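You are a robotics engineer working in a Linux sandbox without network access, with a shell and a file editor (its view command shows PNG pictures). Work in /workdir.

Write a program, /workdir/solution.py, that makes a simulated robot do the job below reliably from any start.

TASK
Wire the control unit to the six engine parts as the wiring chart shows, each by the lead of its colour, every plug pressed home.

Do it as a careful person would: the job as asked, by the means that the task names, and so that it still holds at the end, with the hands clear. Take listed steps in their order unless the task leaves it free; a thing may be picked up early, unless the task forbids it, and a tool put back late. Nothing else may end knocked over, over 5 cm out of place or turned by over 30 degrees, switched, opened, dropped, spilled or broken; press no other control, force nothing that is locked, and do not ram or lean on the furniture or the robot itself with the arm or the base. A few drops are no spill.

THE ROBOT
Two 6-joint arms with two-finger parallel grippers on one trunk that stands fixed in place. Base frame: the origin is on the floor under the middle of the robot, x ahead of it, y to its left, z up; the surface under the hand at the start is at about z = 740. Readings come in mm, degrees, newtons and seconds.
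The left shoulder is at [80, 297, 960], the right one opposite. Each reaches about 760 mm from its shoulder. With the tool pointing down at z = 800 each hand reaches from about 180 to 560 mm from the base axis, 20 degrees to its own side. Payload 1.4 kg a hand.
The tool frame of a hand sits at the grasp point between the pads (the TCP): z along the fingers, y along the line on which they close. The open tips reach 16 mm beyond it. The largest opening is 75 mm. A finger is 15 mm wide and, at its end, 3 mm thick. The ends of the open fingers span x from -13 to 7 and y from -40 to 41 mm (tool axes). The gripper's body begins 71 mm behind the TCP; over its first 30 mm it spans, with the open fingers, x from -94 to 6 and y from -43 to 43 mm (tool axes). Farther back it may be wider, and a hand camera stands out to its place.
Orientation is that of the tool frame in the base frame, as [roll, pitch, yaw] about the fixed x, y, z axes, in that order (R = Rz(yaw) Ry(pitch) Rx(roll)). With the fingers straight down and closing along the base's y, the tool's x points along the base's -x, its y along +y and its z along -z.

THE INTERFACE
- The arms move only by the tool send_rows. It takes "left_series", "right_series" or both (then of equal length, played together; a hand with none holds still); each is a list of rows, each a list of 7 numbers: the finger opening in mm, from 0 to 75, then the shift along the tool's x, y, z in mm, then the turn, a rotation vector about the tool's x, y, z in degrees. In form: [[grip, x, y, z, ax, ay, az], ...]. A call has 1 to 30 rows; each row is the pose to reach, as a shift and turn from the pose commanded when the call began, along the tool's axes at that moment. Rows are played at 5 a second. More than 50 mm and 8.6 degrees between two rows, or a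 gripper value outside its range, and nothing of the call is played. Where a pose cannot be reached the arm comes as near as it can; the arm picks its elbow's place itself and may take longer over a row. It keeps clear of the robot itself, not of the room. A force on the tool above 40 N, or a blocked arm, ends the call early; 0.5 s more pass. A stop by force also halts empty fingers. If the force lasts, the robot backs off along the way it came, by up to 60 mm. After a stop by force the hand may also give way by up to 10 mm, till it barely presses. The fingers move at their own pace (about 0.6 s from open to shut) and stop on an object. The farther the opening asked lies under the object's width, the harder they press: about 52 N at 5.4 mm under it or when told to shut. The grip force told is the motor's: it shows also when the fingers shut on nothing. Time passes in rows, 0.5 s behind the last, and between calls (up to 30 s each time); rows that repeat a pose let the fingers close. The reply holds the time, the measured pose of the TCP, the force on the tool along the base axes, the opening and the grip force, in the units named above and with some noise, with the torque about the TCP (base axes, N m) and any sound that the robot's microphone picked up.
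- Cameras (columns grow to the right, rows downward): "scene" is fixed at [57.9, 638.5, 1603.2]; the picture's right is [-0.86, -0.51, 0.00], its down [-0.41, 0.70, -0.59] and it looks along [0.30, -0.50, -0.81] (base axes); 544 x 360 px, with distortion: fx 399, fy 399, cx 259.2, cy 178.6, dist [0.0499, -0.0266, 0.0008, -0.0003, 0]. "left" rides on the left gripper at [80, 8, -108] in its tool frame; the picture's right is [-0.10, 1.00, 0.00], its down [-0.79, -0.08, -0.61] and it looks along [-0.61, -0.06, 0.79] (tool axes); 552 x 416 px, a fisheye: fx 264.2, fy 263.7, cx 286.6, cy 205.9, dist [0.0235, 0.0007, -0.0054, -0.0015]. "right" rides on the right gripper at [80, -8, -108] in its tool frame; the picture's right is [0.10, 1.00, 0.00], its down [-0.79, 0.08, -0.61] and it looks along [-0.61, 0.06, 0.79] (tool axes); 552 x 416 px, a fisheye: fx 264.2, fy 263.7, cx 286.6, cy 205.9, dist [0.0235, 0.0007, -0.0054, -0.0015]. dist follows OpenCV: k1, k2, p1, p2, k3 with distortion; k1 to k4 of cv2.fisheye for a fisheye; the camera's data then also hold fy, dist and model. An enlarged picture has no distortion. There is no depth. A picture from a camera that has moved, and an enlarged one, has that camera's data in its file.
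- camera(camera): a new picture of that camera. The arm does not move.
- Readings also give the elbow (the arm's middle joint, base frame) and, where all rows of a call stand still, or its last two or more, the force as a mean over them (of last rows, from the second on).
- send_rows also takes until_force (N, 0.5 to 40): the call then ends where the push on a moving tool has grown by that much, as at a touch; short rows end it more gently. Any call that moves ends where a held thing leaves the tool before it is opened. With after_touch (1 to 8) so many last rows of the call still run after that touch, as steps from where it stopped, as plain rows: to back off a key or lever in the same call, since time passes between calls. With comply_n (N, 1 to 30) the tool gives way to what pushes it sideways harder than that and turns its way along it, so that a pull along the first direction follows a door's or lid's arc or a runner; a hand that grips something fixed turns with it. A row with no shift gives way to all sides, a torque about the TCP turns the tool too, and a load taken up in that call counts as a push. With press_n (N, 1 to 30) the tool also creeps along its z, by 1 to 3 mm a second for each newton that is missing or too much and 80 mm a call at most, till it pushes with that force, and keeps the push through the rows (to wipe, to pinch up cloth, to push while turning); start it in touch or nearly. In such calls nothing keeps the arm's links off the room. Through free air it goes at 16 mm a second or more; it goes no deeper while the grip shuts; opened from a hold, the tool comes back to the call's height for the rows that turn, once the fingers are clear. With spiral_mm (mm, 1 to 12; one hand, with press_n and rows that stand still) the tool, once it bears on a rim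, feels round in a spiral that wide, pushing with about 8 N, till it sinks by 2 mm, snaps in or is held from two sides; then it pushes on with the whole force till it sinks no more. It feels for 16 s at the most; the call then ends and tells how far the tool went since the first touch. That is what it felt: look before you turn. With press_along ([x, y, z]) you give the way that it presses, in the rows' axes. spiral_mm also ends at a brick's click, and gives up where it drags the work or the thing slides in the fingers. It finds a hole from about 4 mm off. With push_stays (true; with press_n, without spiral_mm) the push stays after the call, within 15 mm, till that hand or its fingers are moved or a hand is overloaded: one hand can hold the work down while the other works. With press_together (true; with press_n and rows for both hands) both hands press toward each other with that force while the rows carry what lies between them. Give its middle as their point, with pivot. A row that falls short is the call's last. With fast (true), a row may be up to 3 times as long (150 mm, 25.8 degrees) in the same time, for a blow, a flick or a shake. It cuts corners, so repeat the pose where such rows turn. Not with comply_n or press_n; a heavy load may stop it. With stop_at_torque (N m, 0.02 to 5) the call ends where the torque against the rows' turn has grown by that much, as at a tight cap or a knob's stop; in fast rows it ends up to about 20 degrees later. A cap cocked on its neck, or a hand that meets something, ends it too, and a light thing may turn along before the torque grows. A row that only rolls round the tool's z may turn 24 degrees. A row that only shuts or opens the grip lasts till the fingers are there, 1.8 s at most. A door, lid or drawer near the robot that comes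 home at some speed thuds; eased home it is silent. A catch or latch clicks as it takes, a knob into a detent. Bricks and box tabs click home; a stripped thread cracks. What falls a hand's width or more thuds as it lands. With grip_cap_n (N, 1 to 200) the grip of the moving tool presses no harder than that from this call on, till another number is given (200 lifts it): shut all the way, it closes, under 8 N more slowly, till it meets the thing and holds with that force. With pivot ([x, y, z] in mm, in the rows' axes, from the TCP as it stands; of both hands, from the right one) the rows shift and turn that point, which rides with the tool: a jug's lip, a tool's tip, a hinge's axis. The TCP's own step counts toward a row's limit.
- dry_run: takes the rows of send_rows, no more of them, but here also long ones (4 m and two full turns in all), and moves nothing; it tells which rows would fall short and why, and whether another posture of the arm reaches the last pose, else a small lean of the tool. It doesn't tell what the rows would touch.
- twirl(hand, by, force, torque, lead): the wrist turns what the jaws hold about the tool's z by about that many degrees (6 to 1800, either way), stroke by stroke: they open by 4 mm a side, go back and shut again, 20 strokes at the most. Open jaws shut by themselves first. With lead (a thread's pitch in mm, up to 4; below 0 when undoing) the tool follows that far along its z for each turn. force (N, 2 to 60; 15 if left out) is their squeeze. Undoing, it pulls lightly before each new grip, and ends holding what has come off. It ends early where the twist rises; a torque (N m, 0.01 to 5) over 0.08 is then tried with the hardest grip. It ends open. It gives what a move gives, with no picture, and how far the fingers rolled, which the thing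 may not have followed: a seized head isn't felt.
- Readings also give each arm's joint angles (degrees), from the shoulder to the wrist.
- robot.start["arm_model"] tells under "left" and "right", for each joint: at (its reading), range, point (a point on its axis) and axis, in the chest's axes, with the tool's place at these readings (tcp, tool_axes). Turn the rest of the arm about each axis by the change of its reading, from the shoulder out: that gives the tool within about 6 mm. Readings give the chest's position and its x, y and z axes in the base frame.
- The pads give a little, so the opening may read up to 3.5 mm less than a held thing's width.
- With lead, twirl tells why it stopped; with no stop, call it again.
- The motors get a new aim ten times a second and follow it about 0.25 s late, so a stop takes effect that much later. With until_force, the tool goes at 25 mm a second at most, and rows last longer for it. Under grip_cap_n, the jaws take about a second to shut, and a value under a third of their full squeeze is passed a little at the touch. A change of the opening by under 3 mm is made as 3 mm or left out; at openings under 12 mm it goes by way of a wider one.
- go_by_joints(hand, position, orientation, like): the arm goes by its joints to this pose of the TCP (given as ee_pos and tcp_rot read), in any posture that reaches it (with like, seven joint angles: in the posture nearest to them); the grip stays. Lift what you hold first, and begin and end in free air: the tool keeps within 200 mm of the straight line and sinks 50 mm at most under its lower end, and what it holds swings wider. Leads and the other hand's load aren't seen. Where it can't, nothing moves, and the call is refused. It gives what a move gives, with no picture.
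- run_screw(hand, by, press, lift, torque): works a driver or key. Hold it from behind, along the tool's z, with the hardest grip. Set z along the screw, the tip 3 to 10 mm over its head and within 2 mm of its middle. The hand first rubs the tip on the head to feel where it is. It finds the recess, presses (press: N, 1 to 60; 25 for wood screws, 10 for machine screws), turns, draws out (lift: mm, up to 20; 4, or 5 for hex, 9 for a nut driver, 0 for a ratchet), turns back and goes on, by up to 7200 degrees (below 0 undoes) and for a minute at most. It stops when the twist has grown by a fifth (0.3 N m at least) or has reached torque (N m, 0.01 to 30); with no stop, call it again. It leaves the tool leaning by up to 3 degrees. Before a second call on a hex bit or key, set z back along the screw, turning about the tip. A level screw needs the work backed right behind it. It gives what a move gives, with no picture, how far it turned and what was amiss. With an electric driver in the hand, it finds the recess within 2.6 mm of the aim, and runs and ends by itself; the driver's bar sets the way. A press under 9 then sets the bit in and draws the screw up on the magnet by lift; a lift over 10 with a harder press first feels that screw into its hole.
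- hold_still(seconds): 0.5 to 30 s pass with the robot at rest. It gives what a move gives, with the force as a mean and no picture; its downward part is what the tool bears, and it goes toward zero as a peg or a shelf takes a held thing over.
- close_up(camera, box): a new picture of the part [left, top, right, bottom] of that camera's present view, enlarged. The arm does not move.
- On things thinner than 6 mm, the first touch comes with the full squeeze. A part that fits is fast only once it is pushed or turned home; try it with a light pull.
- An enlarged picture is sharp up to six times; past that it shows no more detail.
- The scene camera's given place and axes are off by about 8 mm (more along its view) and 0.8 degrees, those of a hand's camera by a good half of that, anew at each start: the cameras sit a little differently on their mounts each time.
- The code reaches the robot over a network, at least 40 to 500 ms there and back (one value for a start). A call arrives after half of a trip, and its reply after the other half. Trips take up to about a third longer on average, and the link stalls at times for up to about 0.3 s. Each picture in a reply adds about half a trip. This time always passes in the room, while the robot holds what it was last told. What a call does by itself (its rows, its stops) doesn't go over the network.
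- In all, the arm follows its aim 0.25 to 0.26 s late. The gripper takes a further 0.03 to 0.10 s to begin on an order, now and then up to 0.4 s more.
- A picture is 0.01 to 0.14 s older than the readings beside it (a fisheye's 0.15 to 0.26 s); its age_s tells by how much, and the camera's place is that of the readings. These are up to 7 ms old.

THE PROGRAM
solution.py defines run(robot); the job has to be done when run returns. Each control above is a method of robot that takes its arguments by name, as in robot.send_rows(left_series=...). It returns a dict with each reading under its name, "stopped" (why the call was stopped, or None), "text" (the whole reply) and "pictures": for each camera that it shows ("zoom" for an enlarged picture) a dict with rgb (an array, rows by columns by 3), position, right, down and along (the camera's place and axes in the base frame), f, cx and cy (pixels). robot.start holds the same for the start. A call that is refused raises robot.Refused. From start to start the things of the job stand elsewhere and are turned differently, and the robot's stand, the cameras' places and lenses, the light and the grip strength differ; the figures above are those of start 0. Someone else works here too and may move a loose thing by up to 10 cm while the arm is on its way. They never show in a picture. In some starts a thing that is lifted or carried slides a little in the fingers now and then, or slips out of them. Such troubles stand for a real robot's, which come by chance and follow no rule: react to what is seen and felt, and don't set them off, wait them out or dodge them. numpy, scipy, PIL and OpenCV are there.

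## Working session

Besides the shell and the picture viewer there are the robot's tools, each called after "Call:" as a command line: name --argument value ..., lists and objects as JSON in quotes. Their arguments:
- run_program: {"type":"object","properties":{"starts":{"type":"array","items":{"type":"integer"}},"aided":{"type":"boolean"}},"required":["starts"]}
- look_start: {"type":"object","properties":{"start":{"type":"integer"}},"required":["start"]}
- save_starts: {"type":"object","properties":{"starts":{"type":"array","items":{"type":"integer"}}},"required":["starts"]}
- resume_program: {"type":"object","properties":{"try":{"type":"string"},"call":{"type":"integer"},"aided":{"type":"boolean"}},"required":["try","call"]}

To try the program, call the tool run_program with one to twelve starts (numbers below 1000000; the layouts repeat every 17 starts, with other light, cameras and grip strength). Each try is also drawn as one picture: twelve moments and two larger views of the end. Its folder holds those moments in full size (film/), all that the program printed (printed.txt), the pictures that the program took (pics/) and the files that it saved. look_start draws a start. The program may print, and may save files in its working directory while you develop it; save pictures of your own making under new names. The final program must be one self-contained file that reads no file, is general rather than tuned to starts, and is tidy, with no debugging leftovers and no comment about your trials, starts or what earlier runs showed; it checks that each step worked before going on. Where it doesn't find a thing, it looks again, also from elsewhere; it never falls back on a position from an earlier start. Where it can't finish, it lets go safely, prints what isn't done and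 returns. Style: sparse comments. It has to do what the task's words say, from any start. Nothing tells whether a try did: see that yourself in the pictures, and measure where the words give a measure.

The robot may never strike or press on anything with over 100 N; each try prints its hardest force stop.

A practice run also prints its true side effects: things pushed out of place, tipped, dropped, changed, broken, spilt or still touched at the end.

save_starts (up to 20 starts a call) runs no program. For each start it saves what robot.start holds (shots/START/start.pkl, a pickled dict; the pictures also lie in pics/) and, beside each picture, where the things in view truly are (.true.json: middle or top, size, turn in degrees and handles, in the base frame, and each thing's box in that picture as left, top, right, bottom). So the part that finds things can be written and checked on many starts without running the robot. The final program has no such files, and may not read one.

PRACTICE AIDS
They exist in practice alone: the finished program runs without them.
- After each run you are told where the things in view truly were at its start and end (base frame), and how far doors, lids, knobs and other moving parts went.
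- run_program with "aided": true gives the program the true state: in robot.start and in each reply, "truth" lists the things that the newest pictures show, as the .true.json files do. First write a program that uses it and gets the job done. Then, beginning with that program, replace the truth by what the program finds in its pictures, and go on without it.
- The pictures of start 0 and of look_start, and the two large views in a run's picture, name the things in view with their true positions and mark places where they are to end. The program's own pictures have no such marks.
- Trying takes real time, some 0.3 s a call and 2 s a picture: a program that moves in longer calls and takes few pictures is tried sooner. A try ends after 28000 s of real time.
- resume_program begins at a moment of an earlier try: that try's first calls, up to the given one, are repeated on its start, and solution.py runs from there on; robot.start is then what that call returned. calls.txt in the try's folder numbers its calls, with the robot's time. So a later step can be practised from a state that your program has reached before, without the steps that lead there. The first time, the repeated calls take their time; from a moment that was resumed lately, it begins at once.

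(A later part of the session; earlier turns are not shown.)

```bash
cd /workdir && cat src/k_job.py
```

```text
# ---------------------------------------------------------------- the job

DEPTH = 12.5
HOME = 1.1
PUSHES = (22, 28, 34, 38)
SEEN_OFF = np.array([2., -.3, -1.2])
STATIONS = (460, 230, 0, -230, -460)
STEPS = 64


class Job:
    def __init__(self, robot):
        self.arms = left, right = [Arm(robot, name) for name in ('left', 'right')]
        left.partner, right.partner = right, left
        self.calibration = Calibration(self.arms)
        self.room = Room(self.calibration)
        self.planner = Planner(self.room, self.arms)
        self.parked, self.active = set(), right
        self.map = self.staged = self.passed = None
        self.expected, self.laid, self.tried = {}, {}, []
        self.counts = Counter()
        self.plug = self.held = self.other = None

    # ---- getting about and looking

    def travel(self, arm, goal, grip=None):
        if arm.partner not in self.parked:
            self.park(arm.partner)
        self.parked.discard(arm)
        self.active = arm
        if arm.room(arm.solve(goal)) < 0:
            raise Trouble(f'the {arm.name} arm cannot reach that far')
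        arm.follow(self.room.route(arm, goal, max(arm.width, grip or 0), (130, 130)), grip, rest=1)
        if not arm.synced and goal[2, 3] > TABLE + 120:
            arm.sync()

    def park(self, arm):
        goal = frame(tool_axes(25 * DEG * arm.side, 12 * DEG), (290, 440 * arm.side, 1010))
        arm.follow(self.room.route(arm, goal, arm.width, (150, 150)))
        self.parked.add(arm)

    def sight(self, arm, slack):
        """Adds a sight of the bench to the calibration, if it is seen well."""
        view = arm.look()
        if not self.calibration.count(arm):
            T, information, share = search_bench(view) or (None, None, 0)
        else:
            T = fit_bench(view, inv(view.pose) @ self.room.bench, self.room.seated_plugs(), slack)[0]
            T, information, share = fit_bench(view, T, self.room.seated_plugs(), 4)
        if self.room.bench is not None and T is not None: log('sight', share, difference(self.room.bench, view.pose @ T) / (1, 1, 1, DEG, DEG, DEG))
        if share > .45:
            self.calibration.add(view, T, information)

    def calibrate(self, arm):
        s = arm.side
        for x, y, z in ((350, 50 + 100 * s, 945), (320, 50 + 160 * s, 920), (380, 50 + 60 * s, 975), (330, 200 * s, 960)):
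            self.travel(arm, frame(tool_axes(0, 38 * DEG), (x, y, z)), 75)
            self.sight(arm, 20)
            if arm not in self.calibration.fingers:
                place, share = fit_fingers(arm.zoom(apply(inv(arm.mount), (0, 0, 5)), 55))
                log('fingers', share, place)
                if share > .5:
                    self.calibration.fingers[arm] = place
            if self.calibration.count(arm) and arm in self.calibration.fingers:
                break
        else:
            raise Trouble(f'the {arm.name} camera has no good view of the bench')
        for p, heading, tilt, slack in (((-180, 200 * s, 150), 0, 42, 20), ((-130, -30 * s, 120), 45, 40, 12),
                                        ((-130, 30 * s, 120), -45, 40, 8), ((-100, 110 * s, 180), 0, 15, 8)):
            p = apply(self.room.bench, p) - Y * (self.room.bench[1, 3] - 150 * s) * .5
            goal = frame(tool_axes(heading * DEG, tilt * DEG), p)
            if arm.room(arm.solve(goal)) > 0:
                self.travel(arm, goal)
                self.sight(arm, slack)

    def overlook(self, y, slack=0):
        """Takes a camera to where it looks down on the table round this y of the map."""
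        x, y, _ = self.room.on_table((-265, np.clip(y, -480, 480)))
        if abs(self.active.pose[1, 3] - y) < slack:
            return self.active
        arm = self.active if y * self.active.side > 40 else self.arms[int(y < 0)]
        for tilt, ahead in ((8, 0), (12, 0), (16, 20), (20, 30), (16, 60), (20, 80), (28, 0)):
            goal = frame(tool_axes(0, tilt * DEG), (x + ahead, y, 985))
            if arm.room(arm.solve(goal)) > 4 * DEG:
                break
        self.travel(arm, goal, 75)
        return arm

    def survey(self, stations=STATIONS):
        self.map = Survey(self.room)
        for y in stations[::self.active.side]:
            self.map.add(self.overlook(y).look())
        return self.map

    def locate(self, colour):
        """The loose plugs of a colour."""
        wanted, plugs = len(self.room.free_sockets(colour)), []
        for stations in [self.expected.get(colour, 0.)], STATIONS:
            for full, place in self.survey(stations).blobs(colour)[:wanted + 2]:
                plug = Plug(colour, self.room.on_table(place, BODY[2]))
                if len(plugs) == wanted or full < .55 and plugs or any(norm(plug.place - other.place) < 16 for other in plugs):
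                    continue
                arm = self.overlook(place[1], 170)
                if plug.look(arm, 14) and all(norm(plug.place - other.place) > 12 for other in plugs):
                    plugs.append(plug)
            if len(plugs) == wanted:
                break
        return plugs

    # ---- leads

    def haul(self, arm, corners, colour, least, stride):
        """Follows a path with a lead in the fingers; one that does not come along freely is put back."""
        path = [q for a, b in zip([arm.q] + corners, corners) for q in arm.steps(a, b, stride)]
        for first in range(0, len(path), 5):
            part = path[first:first + 5]
            arm.follow(part, stride=40)
            lag = norm(arm.pose[:3, 3] - arm.true_pose(part[-1])[:3, 3])
            if lag > 12: log('lag', lag, arm.force)
            if arm.width < least:
                raise Trouble(f'the {colour} lead slipped out of the fingers')
            if lag > 20:
                arm.follow(path[:first + 4][::-1], stride=36)
                self.let_go(arm)
                raise Trouble(f'the {colour} lead is caught')

    def find_cable(self, arm, colour, pinch):
        """The pinch's pose, moved to where the cable is seen from close by."""
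        goal, shape = pinch.pose, pinch.shape
        shifts = np.mgrid[-40:41, -40:41].reshape(2, -1).T
        for _ in range(3):
            self.travel(arm, shifted(goal, Z * 48), PINCH_OPENING)
            near = Survey(self.room)
            near.add(arm.look())
            fits = on_map(cv2.GaussianBlur(near.cables[colour], (0, 0), 1), shape + shifts[:, None]).mean(1)
            crowding = ramp(on_map(near.gaps(set(CHART) - {colour}), shape[2] + shifts), 16, 6)
            best = (fits - norm(shifts) / 100 - .3 * crowding).argmax()
            log('recentre', fits[best], shifts[best], crowding[best])
            goal, shape = shifted(goal, self.room.bench[:3, :2] @ shifts[best]), shape + shifts[best]
            if fits[best] < .4 or self.room.clearance(arm, goal, PINCH_OPENING) < 0:
                break
            if norm(shifts[best]) < 14:
                return goal
        raise Trouble(f'the {colour} lead is no longer there')

    def move_lead(self, move):
        colour, pinch, path = move.colour, move.pinch, move.path
        arm = pinch.arm
        log('PLAN', 'hop' if move.passing else 'stage' if self.staged == colour else 'park', colour, arm.name, pinch.place, pinch.goal)
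        self.tried.append(pinch.place)
        goal = self.find_cable(arm, colour, pinch)
        arm.glide(shifted(goal, Z * 30), stride=7)
        for rise in (16, 6, -2.5):
            arm.creep(goal[:3, 3] + Z * rise - arm.pose[:3, 3], 4)
        for _ in range(2):
            if arm.pose[2, 3] - arm.true_pose(arm.aim)[2, 3] > 14 or arm.pose[2, 3] - goal[2, 3] > 1.2:
                break
            arm.creep(-3 * Z)
        arm.set_grip(0)
        log('pinch', arm.width, arm.pose[:3, 3] - goal[:3, 3], arm.force)
        if not 1.2 < arm.width < 5.5:
            raise Trouble(f'the fingers did not get the {colour} cable alone')
        self.expected[colour] = move.plugs[1]
        self.haul(arm, path[:7], colour, .4, 24)
        arm.play([arm.aim] * 4)
        arm.follow(path[7:], stride=16, rest=1)
        self.tried.pop()
        self.passed = colour if move.passing else None
        self.let_go(arm, PINCH_OPENING)

    def lies_over(self, mover, upper, lower):
        """Whether a close look at their crossings shows one lead to hide the other."""
        votes = []
        for place, *stretches in mover.crossings(upper, lower)[:3]:
            arm = self.overlook(place[1], 60)
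            view = arm.zoom(apply(inv(arm.pose @ arm.mount), self.room.on_table(place)), 50)
            votes.append(covered(view, self.room, lower, stretches[1]) - covered(view, self.room, upper, stretches[0]))
            log('over', upper, lower, place, votes[-1])
        return np.clip(votes, -4, 4).sum() > 1

    def uppermost(self, mover, colour, below=()):
        """The lead to move first so that this one comes free."""
        for other in mover.loose:
            if other not in (colour, *below) and self.lies_over(mover, other, colour):
                return self.uppermost(mover, other, (colour, *below))
        return colour

    def arrange(self, colour):
        """Makes one move toward this lead's lying on top, ready to be wired, with no other lead in its way."""
        mover = Mover(self.planner, self.survey())
        if not mover.legs[colour]:
            raise Trouble(f'no loose {colour} plug in sight')
        self.expected[colour] = mover.legs[colour][0][0, 1]
        for other in mover.blockers(colour) * (colour in mover.loose) + [colour]:
            first = self.uppermost(mover, other) if self.counts['cleared', colour, other] < 4 else colour
            if colour != first and self.counts['cleared', colour, first] < 4:
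                self.counts['cleared', colour, first] += 1
                move = mover.plan(first, False, first != self.passed, self.tried)
                if move and (first != other or not mover.idle(move)):
                    return self.move_lead(move)
        self.counts['staged', colour] += 1
        patient = self.counts['staged', colour] < 4
        move = mover.plan(colour, True, patient and colour != self.passed, self.tried)
        if not move:
            self.staged = colour
            self.counts['staged', colour] += 3
            raise Trouble(f'no way to move the {colour} lead')
        self.staged = None if move.passing else colour
        try:
            self.move_lead(move)
        except Trouble:
            self.staged = None if patient else colour
            raise

    # ---- plugs

    def pick(self, arm, plug, grasp, repeats):
        """Takes a plug and lifts it clear of the table."""
        def tool(rise, offset=0.):
            T = shifted(grasp.tool(plug.pose), Z * rise + unit(plug.pose[:3, 0] * (1, 1, 0)) * offset)
            if self.room.clearance(arm, T, OPENING) < -1:
                raise Trouble(f'no room for the hand at the {plug.colour} plug')
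            return T

        self.travel(arm, tool(48), OPENING)
        if not plug.look(arm, 14):
            raise Trouble(f'the {plug.colour} plug is no longer there')
        arm.glide(tool(34), stride=7)
        arm.creep(tool(22)[:3, 3] - arm.pose[:3, 3], 5)
        if not plug.look(arm, 6) or norm(difference(arm.pose, tool(22))[3:]) > 15 * DEG:
            raise Trouble(f'the {plug.colour} plug has moved')
        crowding, offset, rise = plug.landing()
        if repeats:
            offset, rise = (offset, -24, 0, 22)[repeats % 4], 4
        if offset:
            arm.creep(tool(20, offset)[:3, 3] - arm.pose[:3, 3], 5)
        for goal in [tool(rise + 9, offset), tool(rise, offset)] + [tool(rise, offset / 3)] * bool(offset):
            arm.creep(goal[:3, 3] - arm.pose[:3, 3], 4)
        for _ in range(3):
            miss = tool(rise)[:3, 3] - arm.pose[:3, 3]
            if norm(miss * (1, 1, 1.6)) < 2.5 or arm.pose[2, 3] - arm.true_pose(arm.aim)[2, 3] > 14:
                break
            arm.creep(miss)
        log('down', crowding, offset, rise, difference(plug.pose, shifted(plug.pose, arm.pose[:3, 3] - tool(rise)[:3, 3]))[:3], arm.force)
        if tool(rise)[2, 3] - arm.pose[2, 3] < -4:
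            raise Trouble(f'the fingers do not get down beside the {plug.colour} plug')
        held = inv(arm.pose) @ plug.pose
        arm.set_grip(0)
        log('grip', arm.width)
        if not (17.5 < arm.width < 20.3 or 11.5 < arm.width < 14.5):
            raise Trouble(f'the {plug.colour} plug is not held squarely')
        along = unit(held[:3, 0] * (1, 0, 1))
        across = np.c_[along, Y, np.cross(along, Y)] @ about(0, np.pi / 2 * (arm.width < 16))
        self.plug, self.held = plug, frame(across, held[:3, 3] * (1, 0, 1))
        nose = apply(inv(self.room.bench), apply(plug.pose, X * NOSE_TIP))[0]
        back = -plug.pose[:3, 0] * 26 * (plug.covered() or offset < 0) - X * max(nose + 42, 0)
        if norm(back):
            arm.creep(back * (1, 1, 0) + Z * 7, 7)
        arm.creep(Z * 45, 9)
        self.check_held(arm, arm.zoom(apply(inv(arm.mount), self.held[:3, 3]), 40))

    def check_held(self, arm, view):
        """Measures how the plug sits between the fingers."""
        T = inv(arm.mount) @ self.held
        spread = [8, .7, 8, .02, .1, .02] if arm.width > 16 else [8, 8, .7, .02, .02, .1]
        score, start = match_held(view, T, self.plug.colour)
        fits = [fit_plug(view, pose, self.plug.colour, spread, 2, frame(pose[:3, :3], T[:3, 3])) for pose in (T, start)]
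        fit, share = fits[int(fits[1][1] > fits[0][1] + .03)]
        log('held', score, fits[0][1], fits[1][1], difference(T, fit) / (1, 1, 1, DEG, DEG, DEG), arm.width)
        if arm.width < 10 or score + share < .5 or share < .33:
            raise Trouble(f'the {self.plug.colour} plug does not sit in the fingers')
        self.held = arm.mount @ fit

    def carry(self, arm, goal):
        self.haul(arm, self.room.route(arm, goal, OPENING, (100, 100)), self.plug.colour, 10, 22)

    def lay_down(self, arm):
        colour, earlier = self.plug.colour, self.laid.setdefault(self.plug.colour, [])
        goal = self.planner.resting_place(arm, self.plug, self.held, self.other, self.map.gaps(set(CHART) - {colour}), earlier)
        earlier.append(self.room.mapped((goal @ self.held)[:3, 3]))
        log('lay', earlier[-1], np.array(attitude(goal @ self.held)) / DEG, arm.width)
        self.carry(arm, shifted(goal, Z * 30))
        for rise in (12, 1.5):
            arm.creep(goal[:3, 3] + Z * rise - arm.pose[:3, 3], 5)
        self.expected[colour] = earlier[-1][1]
        if arm.width < 16:
            self.plug = None
            arm.set_grip(22)
            arm.creep(sideways(goal, self.held), 4)
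        self.let_go(arm)

    def let_go(self, arm, grip=OPENING - 3):
        self.plug = None
        arm.set_grip(grip)
        arm.creep(Z * 45 - X * 10, 8)

    def measure(self, arm, name, socket):
        """Measures the socket's place and the plug's seat in the fingers in one enlarged picture."""
        camera, mouth = arm.pose @ arm.mount, frame(p=Y * SOCKETS[name])
        view = arm.zoom((apply(inv(camera) @ socket, Z * 4) + apply(inv(arm.mount), self.held[:3, 3])) / 2, 44)
        self.check_held(arm, view)
        bench = socket @ inv(mouth)
        T, _, share = fit_bench(view, inv(camera) @ bench, self.room.seated_plugs() + [inv(bench) @ arm.pose @ self.held], 3)
        log('bench', share, difference(socket, camera @ T @ mouth) / (1, 1, 1, DEG, DEG, DEG))
        if share > .4:
            socket = frame(socket[:3, :3], (camera @ T @ mouth)[:3, 3])
        log('nose', self.nose(arm, socket), difference(socket, arm.pose @ self.held)[3:] / DEG, arm.force)
        return socket

    def nose(self, arm, socket):
        """How far the nose is into the socket, to its left and above its middle."""
        return apply(inv(socket) @ arm.pose @ self.held, X * NOSE_TIP) - SEEN_OFF

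    def press(self, arm, start, depths, forces):
        """Presses along the socket, one row for each depth beyond the start and its force."""
        way, point = self.room.bench[:3, 0], apply(self.held, NOSE)
        aims = [arm.leaning(arm.inverse(shifted(start, way * depth)), point, way * force) for depth, force in zip(depths, forces)]
        before = arm.pose
        try:
            arm.play(aims)
        except Trouble as trouble:
            log('press stop', trouble)
        log('press', max(forces), arm.pose[:3, 3] - before[:3, 3], arm.force, 'snap' in arm.sounds and 'snap')

    def entered(self, arm, socket):
        depth, side, up = self.nose(arm, socket)
        return depth > 0 and abs(side) < 2.2 and abs(up) < 1.6

    def insert(self, arm, name):
        socket = self.room.bench @ frame(p=Y * SOCKETS[name])
        # The approach slants where the first joint would otherwise stand still, within its play.
        azimuth = arm.solve(self.room.socket(name) @ inv(self.held))[0]
        slant = np.copysign(max(.4 - abs(azimuth), 0), azimuth)

        def target(gap):
            return np.array([-gap, slant * max(gap - 3, 0), -.2])

        def tool(gap):
            return socket @ frame(p=target(gap) - X * NOSE_TIP) @ inv(self.held)

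        def advance(gap, gain=1.):
            arm.creep(socket[:3, :3] @ ((target(gap) - self.nose(arm, socket)) * (1, gain, gain)))

        self.carry(arm, tool(64))
        self.sight(arm, 5)
        socket = self.measure(arm, name, self.room.bench @ frame(p=Y * SOCKETS[name]))
        for _ in range(4):
            if not self.planner.serves(arm, name, self.held, 2):
                break
            arm.glide(tool(48), stride=4)
            advance(35)
            for gap, gain in ((23, 1), (12, .9), (3.5, .8)):
                socket = self.measure(arm, name, socket)
                advance(gap, gain)
            socket = self.measure(arm, name, socket)
            if np.abs(self.nose(arm, socket)[1:]).max() < 3:
                advance(-1.5, .8)
                log('touch', self.nose(arm, socket))
                socket, start = self.feel_in(arm, name, socket)
                if self.entered(arm, socket):
                    if not self.press_home(arm, name, socket, start):
                        break
                    self.room.seated[name] = self.plug.colour
                    return self.let_go(arm)
                self.press(arm, start, (1, 0, 0), (3, 1, 0))
            for gap in (10, 60):
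                arm.creep(socket[:3, 0] * (-gap - self.nose(arm, socket)[0]), 3 if gap < 20 else 8)
            arm.glide(tool(64))
        raise Trouble(f'the {self.plug.colour} plug does not go into socket {name}')

    def feel_in(self, arm, name, socket):
        """Presses lightly, and slides a nose that bears on the rim toward the opening."""
        start = arm.forward(arm.aim)
        self.press(arm, start, np.linspace(0, 2, 6), (1, 2, 3, 4, 5, 5))
        socket = self.measure(arm, name, socket)
        for _ in range(3):
            miss = self.nose(arm, socket) * (0, 1, 1)
            if self.entered(arm, socket) or norm(miss) > 5:
                break
            start = shifted(start, -socket[:3, :3] @ miss)
            self.press(arm, start, (1, 0, 0, 1, 2, 2), (2, 0, 0, 3, 5, 5))
            socket = self.measure(arm, name, socket)
        return socket, start

    def press_home(self, arm, name, socket, start, pushes=PUSHES):
        """Presses harder and harder until the plug snaps in, and tells whether it did."""
        arm.heard('snap')
        for top in pushes:
            way = np.clip(DEPTH - self.nose(arm, socket)[0], 3, 9)
            rising, falling = np.linspace(6, top, 7), np.linspace(top, 0, 7)[1:]
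            self.press(arm, start, np.r_[np.linspace(2, way, 7), [way] * 9], np.r_[rising, top, top, falling, 0])
            if arm.heard('snap'):
                return True
            socket, start = self.measure(arm, name, socket), arm.forward(arm.q)
            if not self.entered(arm, socket):
                break
        return False

    # ---- checking

    def protrusion(self, name):
        """How far the right plug stands out of a socket, seen from aside, or None if it is not seen there."""
        plug, colour, gaps = frame(p=(-BODY[0], SOCKETS[name], 0)), COLOURS[name], []
        for arm, goal in islice(self.planner.outlooks(name, self.active), 3):
            self.travel(arm, goal, 75)
            back = inv(arm.pose @ arm.mount)
            view = arm.zoom(apply(back @ self.room.socket(name), X * 10), 55)
            T, _, sure = fit_bench(view, back @ self.room.bench, self.room.seated_plugs() + [plug], 6)
            score, start = Patch(view, (T @ plug)[:3, 3], colour).match(T @ plug, 12)
            fit, share = fit_plug(view, start, colour, [8, 1, 1, .05, .05, .08], prior=T @ plug, seated=True)
            gap = HOME - difference(T @ plug, fit)[0]
            log('audit', name, arm.name, sure, score, share, difference(T @ plug, fit) / (1, 1, 1, DEG, DEG, DEG))
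            if score + share > .7 and share > .35:
                gaps.append(gap)
                if sure > .5 and share > .5 and gap < 1.2:
                    return gap
        return np.median(gaps) if gaps else None

    def press_again(self, name, gap, pushes):
        """Takes hold of a plug that sticks in its socket and presses it home."""
        arm, grasp = self.planner.servers(name)[0]
        self.travel(arm, self.room.socket(name, gap) @ inv(grasp.held) @ frame(p=-50 * Z), OPENING)
        self.sight(arm, 5)
        goal = self.room.socket(name, gap) @ inv(grasp.held)
        for back in (28, 14, 5, 0):
            arm.creep(apply(goal, -back * Z) - arm.pose[:3, 3], 4)
        arm.set_grip(0)
        log('again', arm.width, arm.pose[:3, 3] - goal[:3, 3])
        if arm.width < 17:
            raise Trouble(f'the fingers missed the plug in socket {name}')
        self.plug, self.held = Plug(COLOURS[name], goal[:3, 3]), grasp.held
        try:
            socket = self.measure(arm, name, self.room.bench @ frame(p=Y * SOCKETS[name]))
            self.press_home(arm, name, socket, arm.forward(arm.q), pushes)
        finally:
            self.let_go(arm)

    def audit(self, names):
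        """Looks whether plugs are home in these sockets, and presses those that stand out."""
        for name in names:
            gap = self.protrusion(name)
            for tries in (1, 2, 3):
                if gap is None or gap < 1.2 and name in self.room.seated:
                    break
                log('TROUBLE audit', name, gap)
                self.room.seated[name] = COLOURS[name]
                self.attempt(self.press_again, name, max(gap, 0), PUSHES[:tries])
                gap = self.protrusion(name)
            if gap is None or gap > 2:
                log('TROUBLE audit: not home', name, gap)
                self.room.seated.pop(name, None)

    # ---- the whole

    def advance(self, colour):
        """Takes the next step toward wiring a lead."""
        whole = len(self.room.free_sockets(colour)) == 2
        if whole and self.staged != colour:
            return self.arrange(colour)
        options, plugs = [], self.locate(colour)
        if len(plugs) < len(self.room.free_sockets(colour)) and self.counts['pressed', colour]:
            self.counts['pressed', colour] = 0
            return self.audit(CHART[colour])
        for plug in plugs:
            other = next((other for other in plugs if other is not plug), None)
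            repeats = sum(norm(place - self.room.mapped(plug.place)) < 15 for place in self.tried)
            options += [(cost + 3 * repeats, plug, other, repeats, *way) for cost, *way in self.planner.options(plug, other)]
        cost, plug, other, repeats, arm, grasp, name = min(options, key=lambda option: option[0], default=[np.inf] + [None] * 6)
        log('best', cost, name)
        if cost > 9 and (not options or self.counts['staged', colour] < 3 + self.counts['failed', colour] / 2 and not on_edge(plug.pose)):
            self.staged = None
            return self.arrange(colour)
        log('PLAN', colour, self.room.mapped(plug.place), heading_of(plug.pose) / DEG, arm.name, grasp.name, name, cost)
        seats = [self.room.socket(name)[:3, 3] for name in CHART[colour] if name in self.room.seated]
        self.other = (seats + [(other or plug).place])[0]
        self.tried.append(self.room.mapped(plug.place))
        self.pick(arm, plug, grasp, repeats)
        self.tried.pop()
        if name is None or arm.width < 16 or not self.planner.serves(arm, name, self.held, 2):
            return self.lay_down(arm)
        self.counts['pressed', colour] += 1
        self.insert(arm, name)
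        log('SEATED', name)
        self.expected[colour] = self.room.mapped(self.other)[1]
        self.tried.clear()
        self.laid.clear()

    def recover(self):
        """Lays down what the hand holds and lifts it clear."""
        arm = self.active
        if self.plug is not None and arm.width > 10:
            with suppress(Trouble):
                gap = apply(inv(self.room.bench) @ arm.pose @ self.held, X * NOSE_TIP)[0]
                if gap > -45:
                    arm.creep(-self.room.bench[:3, 0] * (gap + 45), 4)
                return self.lay_down(arm)
        if arm.grip < 10 and arm.width > .4 and arm.pose[2, 3] > TABLE + 35:
            place = np.clip(self.room.mapped(arm.pose[:3, 3]), (-230, -540), (-110, 540))
            path = dangling(self.room, arm, [(self.room.on_table(place, 25), heading_of(arm.pose) + np.pi)])
            if path:
                arm.follow(path, stride=15)
        if arm.grip < 10 or arm.pose[2, 3] < TABLE + 60:
            self.let_go(arm)

    def attempt(self, step, *arguments):
        """Takes a step and tells whether it worked; if not, the hand is freed for another try."""
        try:
            step(*arguments)
            return True
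        except Trouble as trouble:
            log('TROUBLE', trouble)
        for _ in range(2):
            try:
                self.recover()
                break
            except Trouble as trouble:
                log('TROUBLE in recover', trouble)
                self.plug = None
        return False

    def prepare(self):
        for arm in self.arms[::-1]:
            if not any(self.attempt(self.calibrate, arm) for _ in range(3)):
                raise Trouble(f'the {arm.name} camera does not make out the bench')
        log('BENCH', self.room.bench[:3, 3])

    def wire(self):
        checked = False
        for _ in range(STEPS):
            left = [colour for colour in ORDER if self.room.free_sockets(colour)]
            if any([arm.heard('pop') for arm in self.arms]) or not left:
                if checked:
                    return
                checked = self.attempt(self.audit, sorted(self.room.seated, key=SOCKETS.get)) and len(self.room.seated) == len(SOCKETS)
                continue
            colour = min(left, key=lambda colour: self.counts['steps', colour] // 16)
            self.counts['steps', colour] += 1
            self.counts['failed', colour] += not self.attempt(self.advance, colour)

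    def finish(self):
        for arm in self.arms:
            any(self.attempt(self.park, arm) for _ in range(3))
        missing = [f'{COLOURS[name]} plug in socket {name}' for name in SOCKETS if name not in self.room.seated]
        print('Not done: ' + ', '.join(missing) + '.' if missing else 'All twelve plugs are home.')


def run(robot):
    job = Job(robot)
    try:
        job.prepare()
        job.wire()
    except Trouble as trouble:
        print(f'Giving up: {trouble}.')
    job.finish()
```

```bash
cd /workdir && cat src/j_lay.py src/i_plan.py src/z_dev.py
```

```text
# ---------------------------------------------------------------- moving leads by their cables

ORDER = ['red', 'blue', 'green', 'yellow', 'white', 'orange']
PINCH_OPENING = 22.
PINCH_POINT = np.array([2., 0, 13])
HAIRPIN = 225.
SPLAY = 33.
Move = namedtuple('Move', 'colour pinch path plugs passing')


def loop_area(colour):
    """The part of the map that a lead needs for being wired."""
    ys = [SOCKETS[name] for name in CHART[colour]]
    return (-np.sqrt(LEAD ** 2 - np.ptp(ys) ** 2) / 2 + 10, min(ys) - 20), (0, max(ys) + 20)


def within(places, area):
    return ramp(box_distance(places, *area), 10, -40)


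def covered(view, room, colour, stretch):
    """Over what length a stretch of cable is hidden in an enlarged picture."""
    across = unit(np.gradient(stretch, axis=0))[:, ::-1] * (1, -1)
    places = stretch[:, None] + np.arange(-8, 8.1, .5)[:, None] * across[:, None]
    points = apply(inv(view.pose) @ room.bench, np.dstack([places, np.full(places.shape[:2], 4 - SOCKET_HEIGHT)]))
    widths = gaussian_filter1d(likeness(sample(view.rgb, view.project(points)), colour).sum(1), 1)
    return ramp(widths, .7 * min(np.percentile(widths, 70), 10) + .1, 0).sum()


def dangling(room, arm, stops):
    """Joint angles that hold a cable at these points and headings, the tool swung outward as far as needed."""
    path = []
    for point, heading in stops:
        azimuth = bearing(point - arm.base)
        for swing in (*range(0, 56, 5), -10, -20):
            R = tool_axes(azimuth, swing * DEG) @ about(2, azimuth - heading)
            T = frame(R, point - R @ PINCH_POINT)
            q = arm.solve(T)
            if arm.room(q) > (8 if 0 <= swing < 40 else 4) * DEG and room.clearance(arm, T, PINCH_OPENING) > 8:
                path.append(q)
                break
        else:
            return None
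    return path


class Pinch:
    """A way to take a lead by its cable, so many steps along a leg from the plug."""

    def __init__(self, room, arm, leg, step, heading, tilt, plugs):
        self.arm, self.shape, self.length = arm, leg[step - 2:step + 3], step * STRIDE
        self.place, self.point = leg[step], room.on_table(leg[step])
        self.heading, self.toward = heading_of(room.bench) + heading, unit(room.on_table(plugs) - self.point)
        self.angle = wrap(bearing(self.toward) - self.heading)
        R = tool_axes(self.heading, tilt)
        corner = (7, 0, 16) if tilt > 0 else (-4.3, 0, 16)
        self.pose = frame(R, self.point - R @ corner - np.sign(tilt) * 4 * np.r_[compass(self.heading), 0])


class Layouts:
    """Every way to lay a lead out: where the pinch ends, and the heading from there to the plugs."""

    def __init__(self, length, splay):
        grid = np.mgrid[-280:36:15, -590:591:15, 0:360:10].reshape(3, -1).T
        end, heading = grid[:, :2].astype(float), wrap(grid[:, 2] * DEG)
        keep = (box_distance(end + (length + 15) * compass(heading), (-255, -570), (-50, 570)) < 0) & (bench_gap(end) > 45)
        self.length, self.end, self.heading = length, end[keep], heading[keep]
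        self.plugs = self.places(length + np.array([-30, -5, 20]), (-splay - 12, -splay + 10, splay - 10, splay + 12))
        self.whole = np.concatenate([self.plugs, self.places(np.linspace(0, length - 50, 6), (-.8 * splay, .8 * splay))], 1)
        self.middle = self.plugs.mean(1)
        self.exposure = (2 * ramp(np.minimum(edge_gap(self.whole), bench_gap(self.whole)).min(1), 30, 0)
                         + 5 * ramp(edge_gap(self.plugs).min(1), 55, 10))

    def places(self, alongs, sides):
        ahead, left = compass(self.heading), compass(self.heading + np.pi / 2)
        return np.stack([self.end + along * ahead + side * left for along in alongs for side in sides], 1)

    def in_base(self, room, along):
        return self.places([along], [0])[:, 0] @ room.bench[:2, :2].T + room.bench[:2, 3]

    def overlap(self, gaps):
        near = ramp(on_map(gaps, self.whole), 25, 5)
        return near.mean(1) + near.max(1) / 2


class Mover:
    """Plans how a loose lead is lifted by its middle and laid out elsewhere, or the free end of one that is plugged in."""

    def __init__(self, planner, survey):
        self.planner, self.room, self.survey = planner, planner.room, survey
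        self.legs = {colour: survey.legs(colour) for colour in CHART if self.room.free_sockets(colour)}
        self.loose = [colour for colour, legs in self.legs.items() if legs and len(self.room.free_sockets(colour)) == 2]

    def course(self, colour):
        """A loose lead's legs, in steps of a millimetre."""
        return [np.stack([np.interp(np.arange(0, len(leg) - 1, 1 / STRIDE), np.arange(len(leg)), axis) for axis in leg.T], -1)
                for leg in self.legs[colour]]

    def crossings(self, a, b):
        """Where two leads meet, with the stretch of each round that place."""
        found = []
        for one in self.course(a):
            for two in self.course(b):
                apart = norm(one[:, None] - two)
                while apart.min() < 2.5:
                    i, j = np.unravel_index(apart.argmin(), apart.shape)
                    if all(norm(one[i] - place) > 20 for place, _, _ in found):
                        found.append((one[i], one[max(i - 25, 0):i + 26], two[max(j - 25, 0):j + 26]))
                    apart[max(i - 30, 0):i + 31] = np.inf
        return found

    def must_cross(self, colour):
        """The last leads wait at the right: one from the start, the other before any loop blocks the middle."""
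        earlier = self.earlier(colour)
        return bool(earlier) and (colour == ORDER[-1] or colour == ORDER[-2] and loop_area(earlier[0])[0][1] < 0)

    def earlier(self, colour):
        return [other for other in ORDER[:ORDER.index(colour)] if other in self.legs]

    def needed(self, colour):
        """The parts of the map that a waiting lead has to keep out of, the most pressing first."""
        areas = [loop_area(other) for other in self.earlier(colour)]
        return [((-400, areas[-1][0][1]), (200, 700))] if self.must_cross(colour) else areas

    def blockers(self, colour):
        """The loose leads that have to go before this one is wired."""
        shares = {other: within(np.vstack(self.legs[other]), self.needed(other)[0] if self.must_cross(other) else loop_area(colour)).mean()
                  for other in reversed(ORDER) if other in self.loose and other != colour}
        log('blockers', [share for share in shares.items() if share[1] > 0])
        return [other for other, share in shares.items() if share > .2]

    def pinches(self, arm, colour, avoid):
        """The best pinch with the plugs to the tool's left, and the best with them to its right, and their costs."""
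        own, gaps = self.survey.cables[colour], self.survey.gaps(set(CHART) - {colour})
        wanted, span = (LEAD / 2, 170) if colour in self.loose else (90, 70)
        sites = []
        for leg in self.legs[colour]:
            seen = on_map(own, leg)
            for step in range(9, len(leg) - 2):
                place, off, along = leg[step], abs(step * STRIDE - wanted), bearing(leg[step + 2] - leg[step - 2])
                if off <= span and seen[step - 2:step + 3].mean() > .45 and seen[5:step].mean() > .5:
                    beside = leg[step - 1:step + 2, None] + np.array([-15, -10, 10, 15])[:, None] * compass(along + np.pi / 2)
                    sites.append((off / 20 + 9 * ramp(on_map(gaps, place), 24, 8) + 5 * on_map(own, beside).max()
                                  + 9 * ramp(min(edge_gap(place), bench_gap(place) - 6), 14, 2)
                                  + 4 * sum(norm(place - other) < 25 for other in avoid), leg, step, along))
        best, plugs = {}, np.mean([leg[0] for leg in self.legs[colour]], 0)
        for cost, leg, step, along in sorted(sites, key=lambda site: site[0]):
            for heading in (along, along + np.pi):
                for tilt in (10, 2, 20, 30, -8, -16):
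                    pinch, price = Pinch(self.room, arm, leg, step, heading, tilt * DEG, plugs), cost + abs(tilt - 10) / 20
                    if (price < best.get(pinch.angle > 0, [np.inf])[0] and self.planner.reaches(arm, pinch.pose, 3)
                            and self.room.clearance(arm, pinch.pose, PINCH_OPENING) > 5):
                        best[pinch.angle > 0] = price, pinch
        return best.values()

    def peel(self, pinch, length):
        """Stops that lift a lead off the table without dragging its plugs far."""
        for share in (1, .6, .3, 0):
            stops = [(pinch.point + pinch.toward * length * ahead * share + Z * min(length + 78, 370) * rise, pinch.heading)
                     for ahead, rise in ((0, .12), (.2, .4), (.45, .7), (.65, 1))]
            for (point, _), gap in zip(stops, (35, 60, 70, 70)):
                point[0] = np.clip(point[0], self.room.bench[0, 3] + NEAR_EDGE + gap, self.room.bench[0, 3] - gap)
            if dangling(self.room, pinch.arm, stops):
                return stops
        return None

    def laying(self, pinch, angle, top, end, heading, length):
        """Stops from the lifted lead on: across, then down and backward so that it comes to lie straight."""
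        heading, end = heading_of(self.room.bench) + heading, self.room.on_table(end)
        down = [(end + np.r_[compass(heading) * ahead, rise], heading - angle) for ahead, rise in
                ((length + 15, top[2] - TABLE), (length + 15, length + 40), (.75 * length, .72 * length), (.2 * length, .25 * length), (0, 12))]
        azimuths = [bearing(top + (down[0][0] - top) * k / 3 - pinch.arm.base) for k in range(4)]
        twists = wrap(np.array([pinch.heading - azimuths[0], down[0][1] - azimuths[3]]))
        return [(top + (down[0][0] - top) * k / 3, azimuths[k] + np.interp(k, (0, 3), twists)) for k in (1, 2)] + down

    def layout_cost(self, colour, layouts, staged):
        """The cost of lying so: ready to be wired, or waiting clear of the leads that come earlier."""
        others, earlier = set(CHART) - {colour}, self.earlier(colour)
        gaps, middle = self.survey.gaps(others), layouts.middle
        sockets = np.array([(-35, SOCKETS[name]) for name in self.room.free_sockets(colour)])
        far = norm(middle[:, None] - sockets)
        cost = layouts.exposure + 2 * layouts.overlap(gaps) + 6 * layouts.overlap(self.survey.gaps(earlier))
        if not staged:
            needed = [within(layouts.whole, area).mean(1) for area in self.needed(colour)] + [0 * cost]
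            away = (layouts.whole[..., 1].mean(1) + TABLE_END) / 80 if self.must_cross(colour) else far.mean(1) / 400
            return (cost + away + 14 * needed[0] + 12 * np.max(needed, 0) + 2 * ramp(on_map(gaps, layouts.end), 40, 10)
                    + 3 * ramp(edge_gap(layouts.whole).min(1), 45, 5))
        room = on_map(gaps, layouts.plugs)
        cost += (6 * ramp(room, 24, 2).mean(1) + 2 * ramp(room.min(1), 20, 0) + 4 * ramp(layouts.plugs[..., 0].max(1), -60, -20)
                 + 2 * ramp(np.abs(layouts.heading), 45 * DEG, 120 * DEG) + 8 * ramp(far.max(1), 280, 580) + far.min(1) / 200)
        for other in others - set(self.legs):
            cost += 10 * ramp(box_distance(layouts.plugs, *loop_area(other)).min(1), 30, -15)
        for name in set(CHART[colour]) & set(self.room.seated):
            start, slack = np.array([-60, SOCKETS[name]]), LEAD - layouts.length
            cost += (50 * ramp(np.maximum(norm(middle - start) + 40, norm(layouts.end - start)), slack - 110, slack - 60)
                     + 3 * ramp(norm(middle - start) - norm(layouts.end - start), 0, -layouts.length)
                     + 5 * ramp(np.abs(middle[:, 1] - start[1]), 80, 30))
        return cost

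    def passing_cost(self, colour, layouts, arm):
        """The cost of lying so that this arm can take the lead over."""
        gaps = self.survey.gaps(set(CHART) - {colour})
        reach = layouts.in_base(self.room, 0) - arm.base[:2]
        return (6 + layouts.exposure + 3 * layouts.overlap(gaps) + 4 * ramp(on_map(gaps, layouts.end), 40, 10)
                + 30 * ramp(np.abs(norm(reach) - 340), 90, 120) + 30 * ramp(-arm.side * bearing(reach), 44 * DEG, 54 * DEG))

    def wirable(self, colour, middle, heading):
        """Whether plugs that lie so can be taken straight to their sockets."""
        names = sorted(self.room.free_sockets(colour), key=SOCKETS.get)
        places = [middle + side * SPLAY * (len(names) - 1) * compass(heading + np.pi / 2) for side in (-1, 1)]
        return all(self.planner.within_reach(self.planner.servers(name), lying(self.room.on_table(place), heading_of(self.room.bench) + heading), (0, 15, -15))
                   for name, place in zip(names, places))

    def routes(self, pinch, layouts, costs, whole, limit):
        """For each side to which the lead may be laid, the layouts that the arm seems to reach, the cheapest first."""
        arm, found = pinch.arm, []
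        flips = whole and layouts.length < HAIRPIN + 32 and abs(np.sin(pinch.angle)) > .7
        reaches = [layouts.in_base(self.room, along) - arm.base[:2] for along in (0, layouts.length + 15)]
        for angle, extra in ((pinch.angle, 0), (-pinch.angle, 1))[:1 + flips]:
            possible = np.all([(np.abs(norm(reach) - middle) < span) & (arm.side * bearing(reach) > -55 * DEG)
                               & (np.abs(wrap(layouts.heading - angle - bearing(reach))) < 110 * DEG)
                               for reach, middle, span in zip(reaches, (340, 380), (125, 190))], 0)
            found += [(costs[index] + extra, index, angle) for index in np.nonzero(possible & (costs + extra < limit))[0]]
        return sorted(found)[:2500]

    def plan(self, colour, staged, may_pass, avoid):
        """The best move of a lead, or None. It may end short of its aim, where the other arm takes the lead over."""
        best, lowest, whole = None, 36, colour in self.loose
        for arm in self.planner.arms:
            for price, pinch in self.pinches(arm, colour, avoid):
                length = HAIRPIN + abs(pinch.length - LEAD / 2) if whole else pinch.length
                lift = self.peel(pinch, length)
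                if not lift:
                    continue
                layouts = Layouts(length, SPLAY * whole)
                for passing in (False, True)[:1 + (may_pass and whole)]:
                    costs = self.passing_cost(colour, layouts, arm.partner) if passing else self.layout_cost(colour, layouts, staged)
                    for cost, index, angle in self.routes(pinch, layouts, costs + price * (1 - .5 * passing), whole, lowest):
                        end, heading, middle = layouts.end[index], layouts.heading[index], layouts.middle[index]
                        path = ((passing or not staged or self.wirable(colour, middle, heading))
                                and dangling(self.room, arm, self.laying(pinch, angle, lift[-1][0], end, heading, length)[::-1]))
                        if path:
                            pinch.goal = end, heading / DEG, length, price, cost, pinch.angle / DEG, angle / DEG
                            best, lowest = Move(colour, pinch, dangling(self.room, arm, lift) + path[::-1], middle, passing), cost
                            break
        return best

    def idle(self, move):
        """Whether a move would leave a lead about where it is."""
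        return not move.passing and norm(np.mean([leg[0] for leg in self.legs[move.colour]], 0) - move.plugs) < 40


# ---------------------------------------------------------------- choosing grasps

OPENING = 34.
NOSE = X * 20
TIPS = np.array([(x, y, 16) for x in (7, -4.3) for y in (-OPENING / 2, OPENING / 2)])


def on_edge(pose):
    return abs(attitude(pose)[2]) > 55 * DEG


class Grasp:
    """A way to take a plug by its sides: the tool tilted back over the cable or, reversed, over the nose."""

    def __init__(self, tilt, reverse, lean):
        self.tilt, self.reverse, self.lean = tilt * DEG, reverse, lean * DEG
        self.cost = abs(tilt - 31) / 8 + abs(lean) / 8
        flat = lying(X, 0)
        self.held = inv(self.tool(flat)) @ flat @ frame(about(0, self.lean))
        self.name = tilt, reverse, lean

    def tool(self, pose):
        heading, pitch, roll = attitude(pose)
        roll = np.clip(wrap(4 * roll) / 4 if on_edge(pose) else roll, -25 * DEG, 25 * DEG)
        R = about(2, heading) @ about(1, pitch) @ about(0, roll + self.lean) @ tool_axes(np.pi * self.reverse, self.tilt)
        place = apply(pose, X * ALONG) - R[:, 2] * 9
        return frame(R, (*place[:2], underside(pose) + 1.2 - (TIPS @ R[2]).min()))


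GRASPS = sorted((Grasp(tilt, reverse, lean) for tilt in (31, 38, 23, 12) for reverse in (False, True) for lean in (0, 10, -10, 20, -20)),
                key=lambda grasp: grasp.cost)
FORWARD = [grasp for grasp in GRASPS if not grasp.reverse and not grasp.lean]


def relaxed(place, other):
    """How a plug comes to lie at a place, with its lead looping toward the robot and on to its other end."""
    gap = min(norm((place - other)[:2]), LEAD - 60) / 2
    bend = (place + other) / 2 - X * np.sqrt((LEAD / 2) ** 2 - gap ** 2)
    return lying(place, np.arctan2(place[1] - bend[1], place[0] - bend[0]))


def sideways(T, held):
    """The level shift that draws a leaning hand out from under its plug."""
    across = unit(np.cross(Z, (T @ held)[:3, 0]))
    return -36 * across * np.sign(across @ T[:3, 2])


class Planner:
    def __init__(self, room, arms):
        self.room, self.arms, self.known = room, arms, {}

    def reaches(self, arm, T, margin=4.):
        return min(arm.room(arm.solve(shifted(T, Z * rise))) for rise in (0, 48)) > margin * DEG

    def serves(self, arm, name, held, margin=6.):
        """Whether the arm can press a plug held like this into that socket."""
        T = self.room.socket(name) @ inv(held)
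        q = arm.solve(T)
        pressing = arm.leaning(q, apply(held, NOSE), self.room.bench[:3, 0] * 28)
        return arm.room(q) > margin * DEG and arm.room(pressing) > -4 * DEG and self.room.clearance(arm, T, OPENING) > -2

    def servers(self, *names):
        if names not in self.known:
            self.known[names] = [(arm, grasp) for arm in self.arms for grasp in FORWARD
                                 if any(self.serves(arm, name, grasp.held) for name in names)]
        return self.known[names]

    def within_reach(self, servers, pose, swings=(0, 25, -25)):
        """Whether one of these arms can take a plug that lies about so."""
        return any(all(self.reaches(arm, grasp.tool(pose @ frame(about(2, swing * DEG)))) for swing in swings) for arm, grasp in servers)

    def outlooks(self, name, active):
        """Arms and tool poses from which a socket is seen from aside."""
        for slant in (60, 45, 25):
            for arm in (active, active.partner):
                for heading in np.array([-slant, slant]) * arm.side * DEG:
                    eye = apply(self.room.socket(name), (*-195 * compass(heading), 175))
                    for tilt in (20, 30, 40):
                        R = tool_axes(heading_of(self.room.bench) + heading, tilt * DEG)
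                        T = frame(R, eye - R @ arm.mount[:3, 3])
                        if arm.room(arm.solve(T)) > 4 * DEG and self.room.clearance(arm, T, 75) > 15:
                            yield arm, T
                            break

    def options(self, plug, other):
        """Ways to take a plug: their cost, the arm, the grasp and the socket, or None to lay it down anew."""
        names, later = self.room.free_sockets(plug.colour), {}
        for name in names:
            socket, rest = self.room.socket(name, 30)[:3, 3], [free for free in names if free != name]
            later[name] = norm(socket - plug.place) / 400
            if rest and other is not None:
                bend = apply(plug.pose, -X * LEAD / 2)
                sweep, passed = (wrap(bearing(point - bend) - heading_of(plug.pose)) for point in (socket, other.place))
                crossed = (passed > 0) == (SOCKETS[name] > SOCKETS[rest[0]])
                later[name] += (1.5 * crossed + 5 * ramp(sweep * np.sign(passed) - abs(passed), -15 * DEG, 0) + 4 * ramp(norm(socket - other.place), 280, 420)
                                + 3 * (not self.within_reach(self.servers(*rest), other.pose, (0, 10, -10))) - 2 * other.landing()[0])
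        crowding = 8 * plug.landing()[0]
        for arm in self.arms:
            for grasp in GRASPS:
                T = grasp.tool(plug.pose)
                if not self.reaches(arm, T):
                    continue
                gap = self.room.clearance(arm, T, OPENING)
                if gap < 2:
                    continue
                cost = (crowding + grasp.cost + 3 * ramp(gap, 10, 2) + 2 * ramp(arm.room(arm.solve(T)), 15 * DEG, 0)
                        + 5 * ramp(self.room.strand_gap(T), 18, 4))
                for name in names if not grasp.reverse and not on_edge(plug.pose) else ():
                    if self.serves(arm, name, grasp.held):
                        stretch = ramp(arm.room(arm.solve(self.room.socket(name) @ inv(grasp.held))), 25 * DEG, 0)
                        yield cost + later[name] + 2 * stretch, arm, grasp, name
                yield cost + 12 + 3 * grasp.reverse, arm, grasp, None

    def resting_place(self, arm, plug, held, other, gaps, earlier):
        """Where this arm should lay a plug so that it can be taken straight to a socket.

        gaps is the free room on the table and earlier the places where the plug lay badly before.
        A plug held by its flat faces is leant over to fall flat, to either side in turn."""
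        names, bench = self.room.free_sockets(plug.colour), self.room.bench
        servers, goal = self.servers(*names), np.mean([self.room.socket(name)[:3, 3] for name in names], 0)
        strands = np.array([SOCKETS[name] for name in self.room.seated] + [1e3])
        leans = np.array([64, 56, 48]) * (-1) ** len(earlier) if abs(held[1, 1]) < .7 else [0]
        choices = []
        for spot in np.mgrid[-175:-69:15, -450:451:15, 0:1].reshape(3, -1).T:
            place = apply(bench, spot)
            pose = relaxed(place, other)
            free = np.mean([on_map(gaps, self.room.mapped(apply(pose, X * x))) for x in (-15, 0, 12)])
            cost = (4 * ramp(free, 36, 10) + 3 * ramp(np.abs(strands - spot[1]).min(), 50, 20) + abs(spot[0] + 90) / 60
                    + norm(place - goal) / 400 + 20 * ramp(norm(place - other), 300, 420) + 2 * ramp(norm(place - other), 70, 30)
                    + sum(ramp(norm(spot[:2] - before), 90, 20) for before in earlier[:-1]))
            choices += [(cost + abs(swing) / 15 - abs(lean) / 12, pose, swing, lean) for swing in (0, 25, -25, 50, -50, 80, -80) for lean in leans]
        fallback = None
        for _, pose, swing, lean in sorted(choices, key=lambda choice: choice[0]):
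            heading = heading_of(pose) + swing * DEG
            for pitch in (0, 12 * DEG):
                laid = lying(pose[:3, 3], heading, pitch, (lean + 90 * bool(lean)) * DEG, 5 * bool(lean))
                T = max((laid @ frame(about(0, flip)) @ inv(held) for flip in (0, np.pi)), key=lambda T: -T[2, 2])
                if all(self.reaches(arm, end) and self.room.clearance(arm, end, OPENING) > 6 for end in (T, shifted(T, sideways(T, held) * bool(lean)))):
                    fallback = T if fallback is None else fallback
                    if self.within_reach(servers, lying(pose[:3, 3], heading_of(pose) + swing * DEG / 2)):
                        return T
                    break
        if fallback is None:
            raise Trouble(f'no place to lay the {plug.colour} plug')
        return fallback



# ---- development wrapper
import pickle, traceback, glob, os, copy, time as _time
_OUT = None
def _r(v):
    if isinstance(v, (float, np.floating)): return round(float(v), 2)
    if isinstance(v, (list, tuple)): return '(' + ' '.join(str(_r(x)) for x in v) + ')'
    return v
def log(*a):
    if _OUT is not None:
        with np.printoptions(suppress=True, precision=2, linewidth=200):
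            print(f'[{len(_REC.calls)}]', *[_r(v) for v in a], file=_OUT, flush=True)

def _strip(r):
    r = dict(r)
    r['pictures'] = {k: {a: b for a, b in p.items() if a != 'rgb'} for k, p in r.get('pictures', {}).items()}
    return r

def _load(d):
    start, calls = pickle.load(open(d + '/log.pkl', 'rb'))
    fs = sorted((f for f in glob.glob(d + '/pics/*.png') if '/000_' not in f), key=lambda f: int(f.split('/')[-1].split('_')[0]))
    todo = [p for c in calls if c[0] in ('camera', 'close_up') for p in c[2].get('pictures', {}).values() if 'file' not in p]
    for p, f in zip(todo, fs[len(fs) - len(todo):]): p['file'] = f
    return start, calls

_ARM = 'errors aim way grip synced q width force readings sounds'.split()
def _dump(job):
    c = job.calibration; n = job.arms.index
    return copy.deepcopy(dict(arms=[{k: getattr(a, k) for k in _ARM} for a in job.arms], sights=[(n(s[0]), *s[1:]) for s in c.sights],
        fingers={n(a): v for a, v in c.fingers.items()}, bench=c.bench, seated=job.room.seated, parked=[n(a) for a in job.parked], active=n(job.active),
        job={k: getattr(job, k) for k in 'staged passed expected laid tried counts'.split() if hasattr(job, k)}))
def _restore(job, s):
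    A = job.arms; c = job.calibration
    for a, d in zip(A, s['arms']): a.__dict__.update(d)
    c.sights = [(A[x[0]], *x[1:]) for x in s['sights']]; c.fingers = {A[k]: v for k, v in s['fingers'].items()}; c.bench = s['bench']
    job.room.seated = s['seated']; job.parked = {A[k] for k in s['parked']}; job.active = A[s['active']]; job.__dict__.update(s['job'])

class Recorder:
    def __init__(s, robot, start, past):
        s.robot, s.start, s.Refused, s.calls, s.past = robot, start, robot.Refused, list(past), past
    def __getattr__(s, name):
        def call(**kw):
            try:
                r = getattr(s.robot, name)(**kw)
            except s.Refused as e:
                s.calls.append((name, kw, {'refused': str(e)})); raise
            s.calls.append((name, kw, _strip(r)))
            return r
        return call

_STATES = {}
_advance = Job.advance
def _adv(self, colour):
    _STATES[len(_REC.calls)] = _dump(self); log('STEP', colour)
    return _advance(self, colour)
Job.advance = _adv
_audit = Job.audit
def _aud(self, names):
    _STATES[len(_REC.calls)] = _dump(self); log('STEP audit')
    return _audit(self, names)
Job.audit = _aud

_run = run
def run(robot):
    global _OUT, _REC
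    start, past = robot.start, []
    if robot.start['time_s'] > 0:
        for line in open('/workdir/resume.txt'):
            d, n = line.split()
            start, past = _load('/workdir/runs/' + d); past = past[:int(n)]
            last = [c[2]['time_s'] for c in past if 'time_s' in c[2]][-1]
            if abs(last - robot.start['time_s']) < .2: break
        else: raise SystemError('no such state')
        state = pickle.load(open('/workdir/runs/' + d + '/states.pkl', 'rb'))[int(n)]
        Job.prepare = lambda job: _restore(job, state)
    _OUT = open('out.txt', 'w'); _REC = Recorder(robot, start, past)
    t = _time.process_time()
    try:
        _run(_REC)
    except Exception:
        print(traceback.format_exc()[-400:]); traceback.print_exc(file=_OUT)
    finally:
        log('cpu', _time.process_time() - t)
        pickle.dump((start, _REC.calls), open('log.pkl', 'wb')); pickle.dump(_STATES, open('states.pkl', 'wb')); _OUT.close()
```

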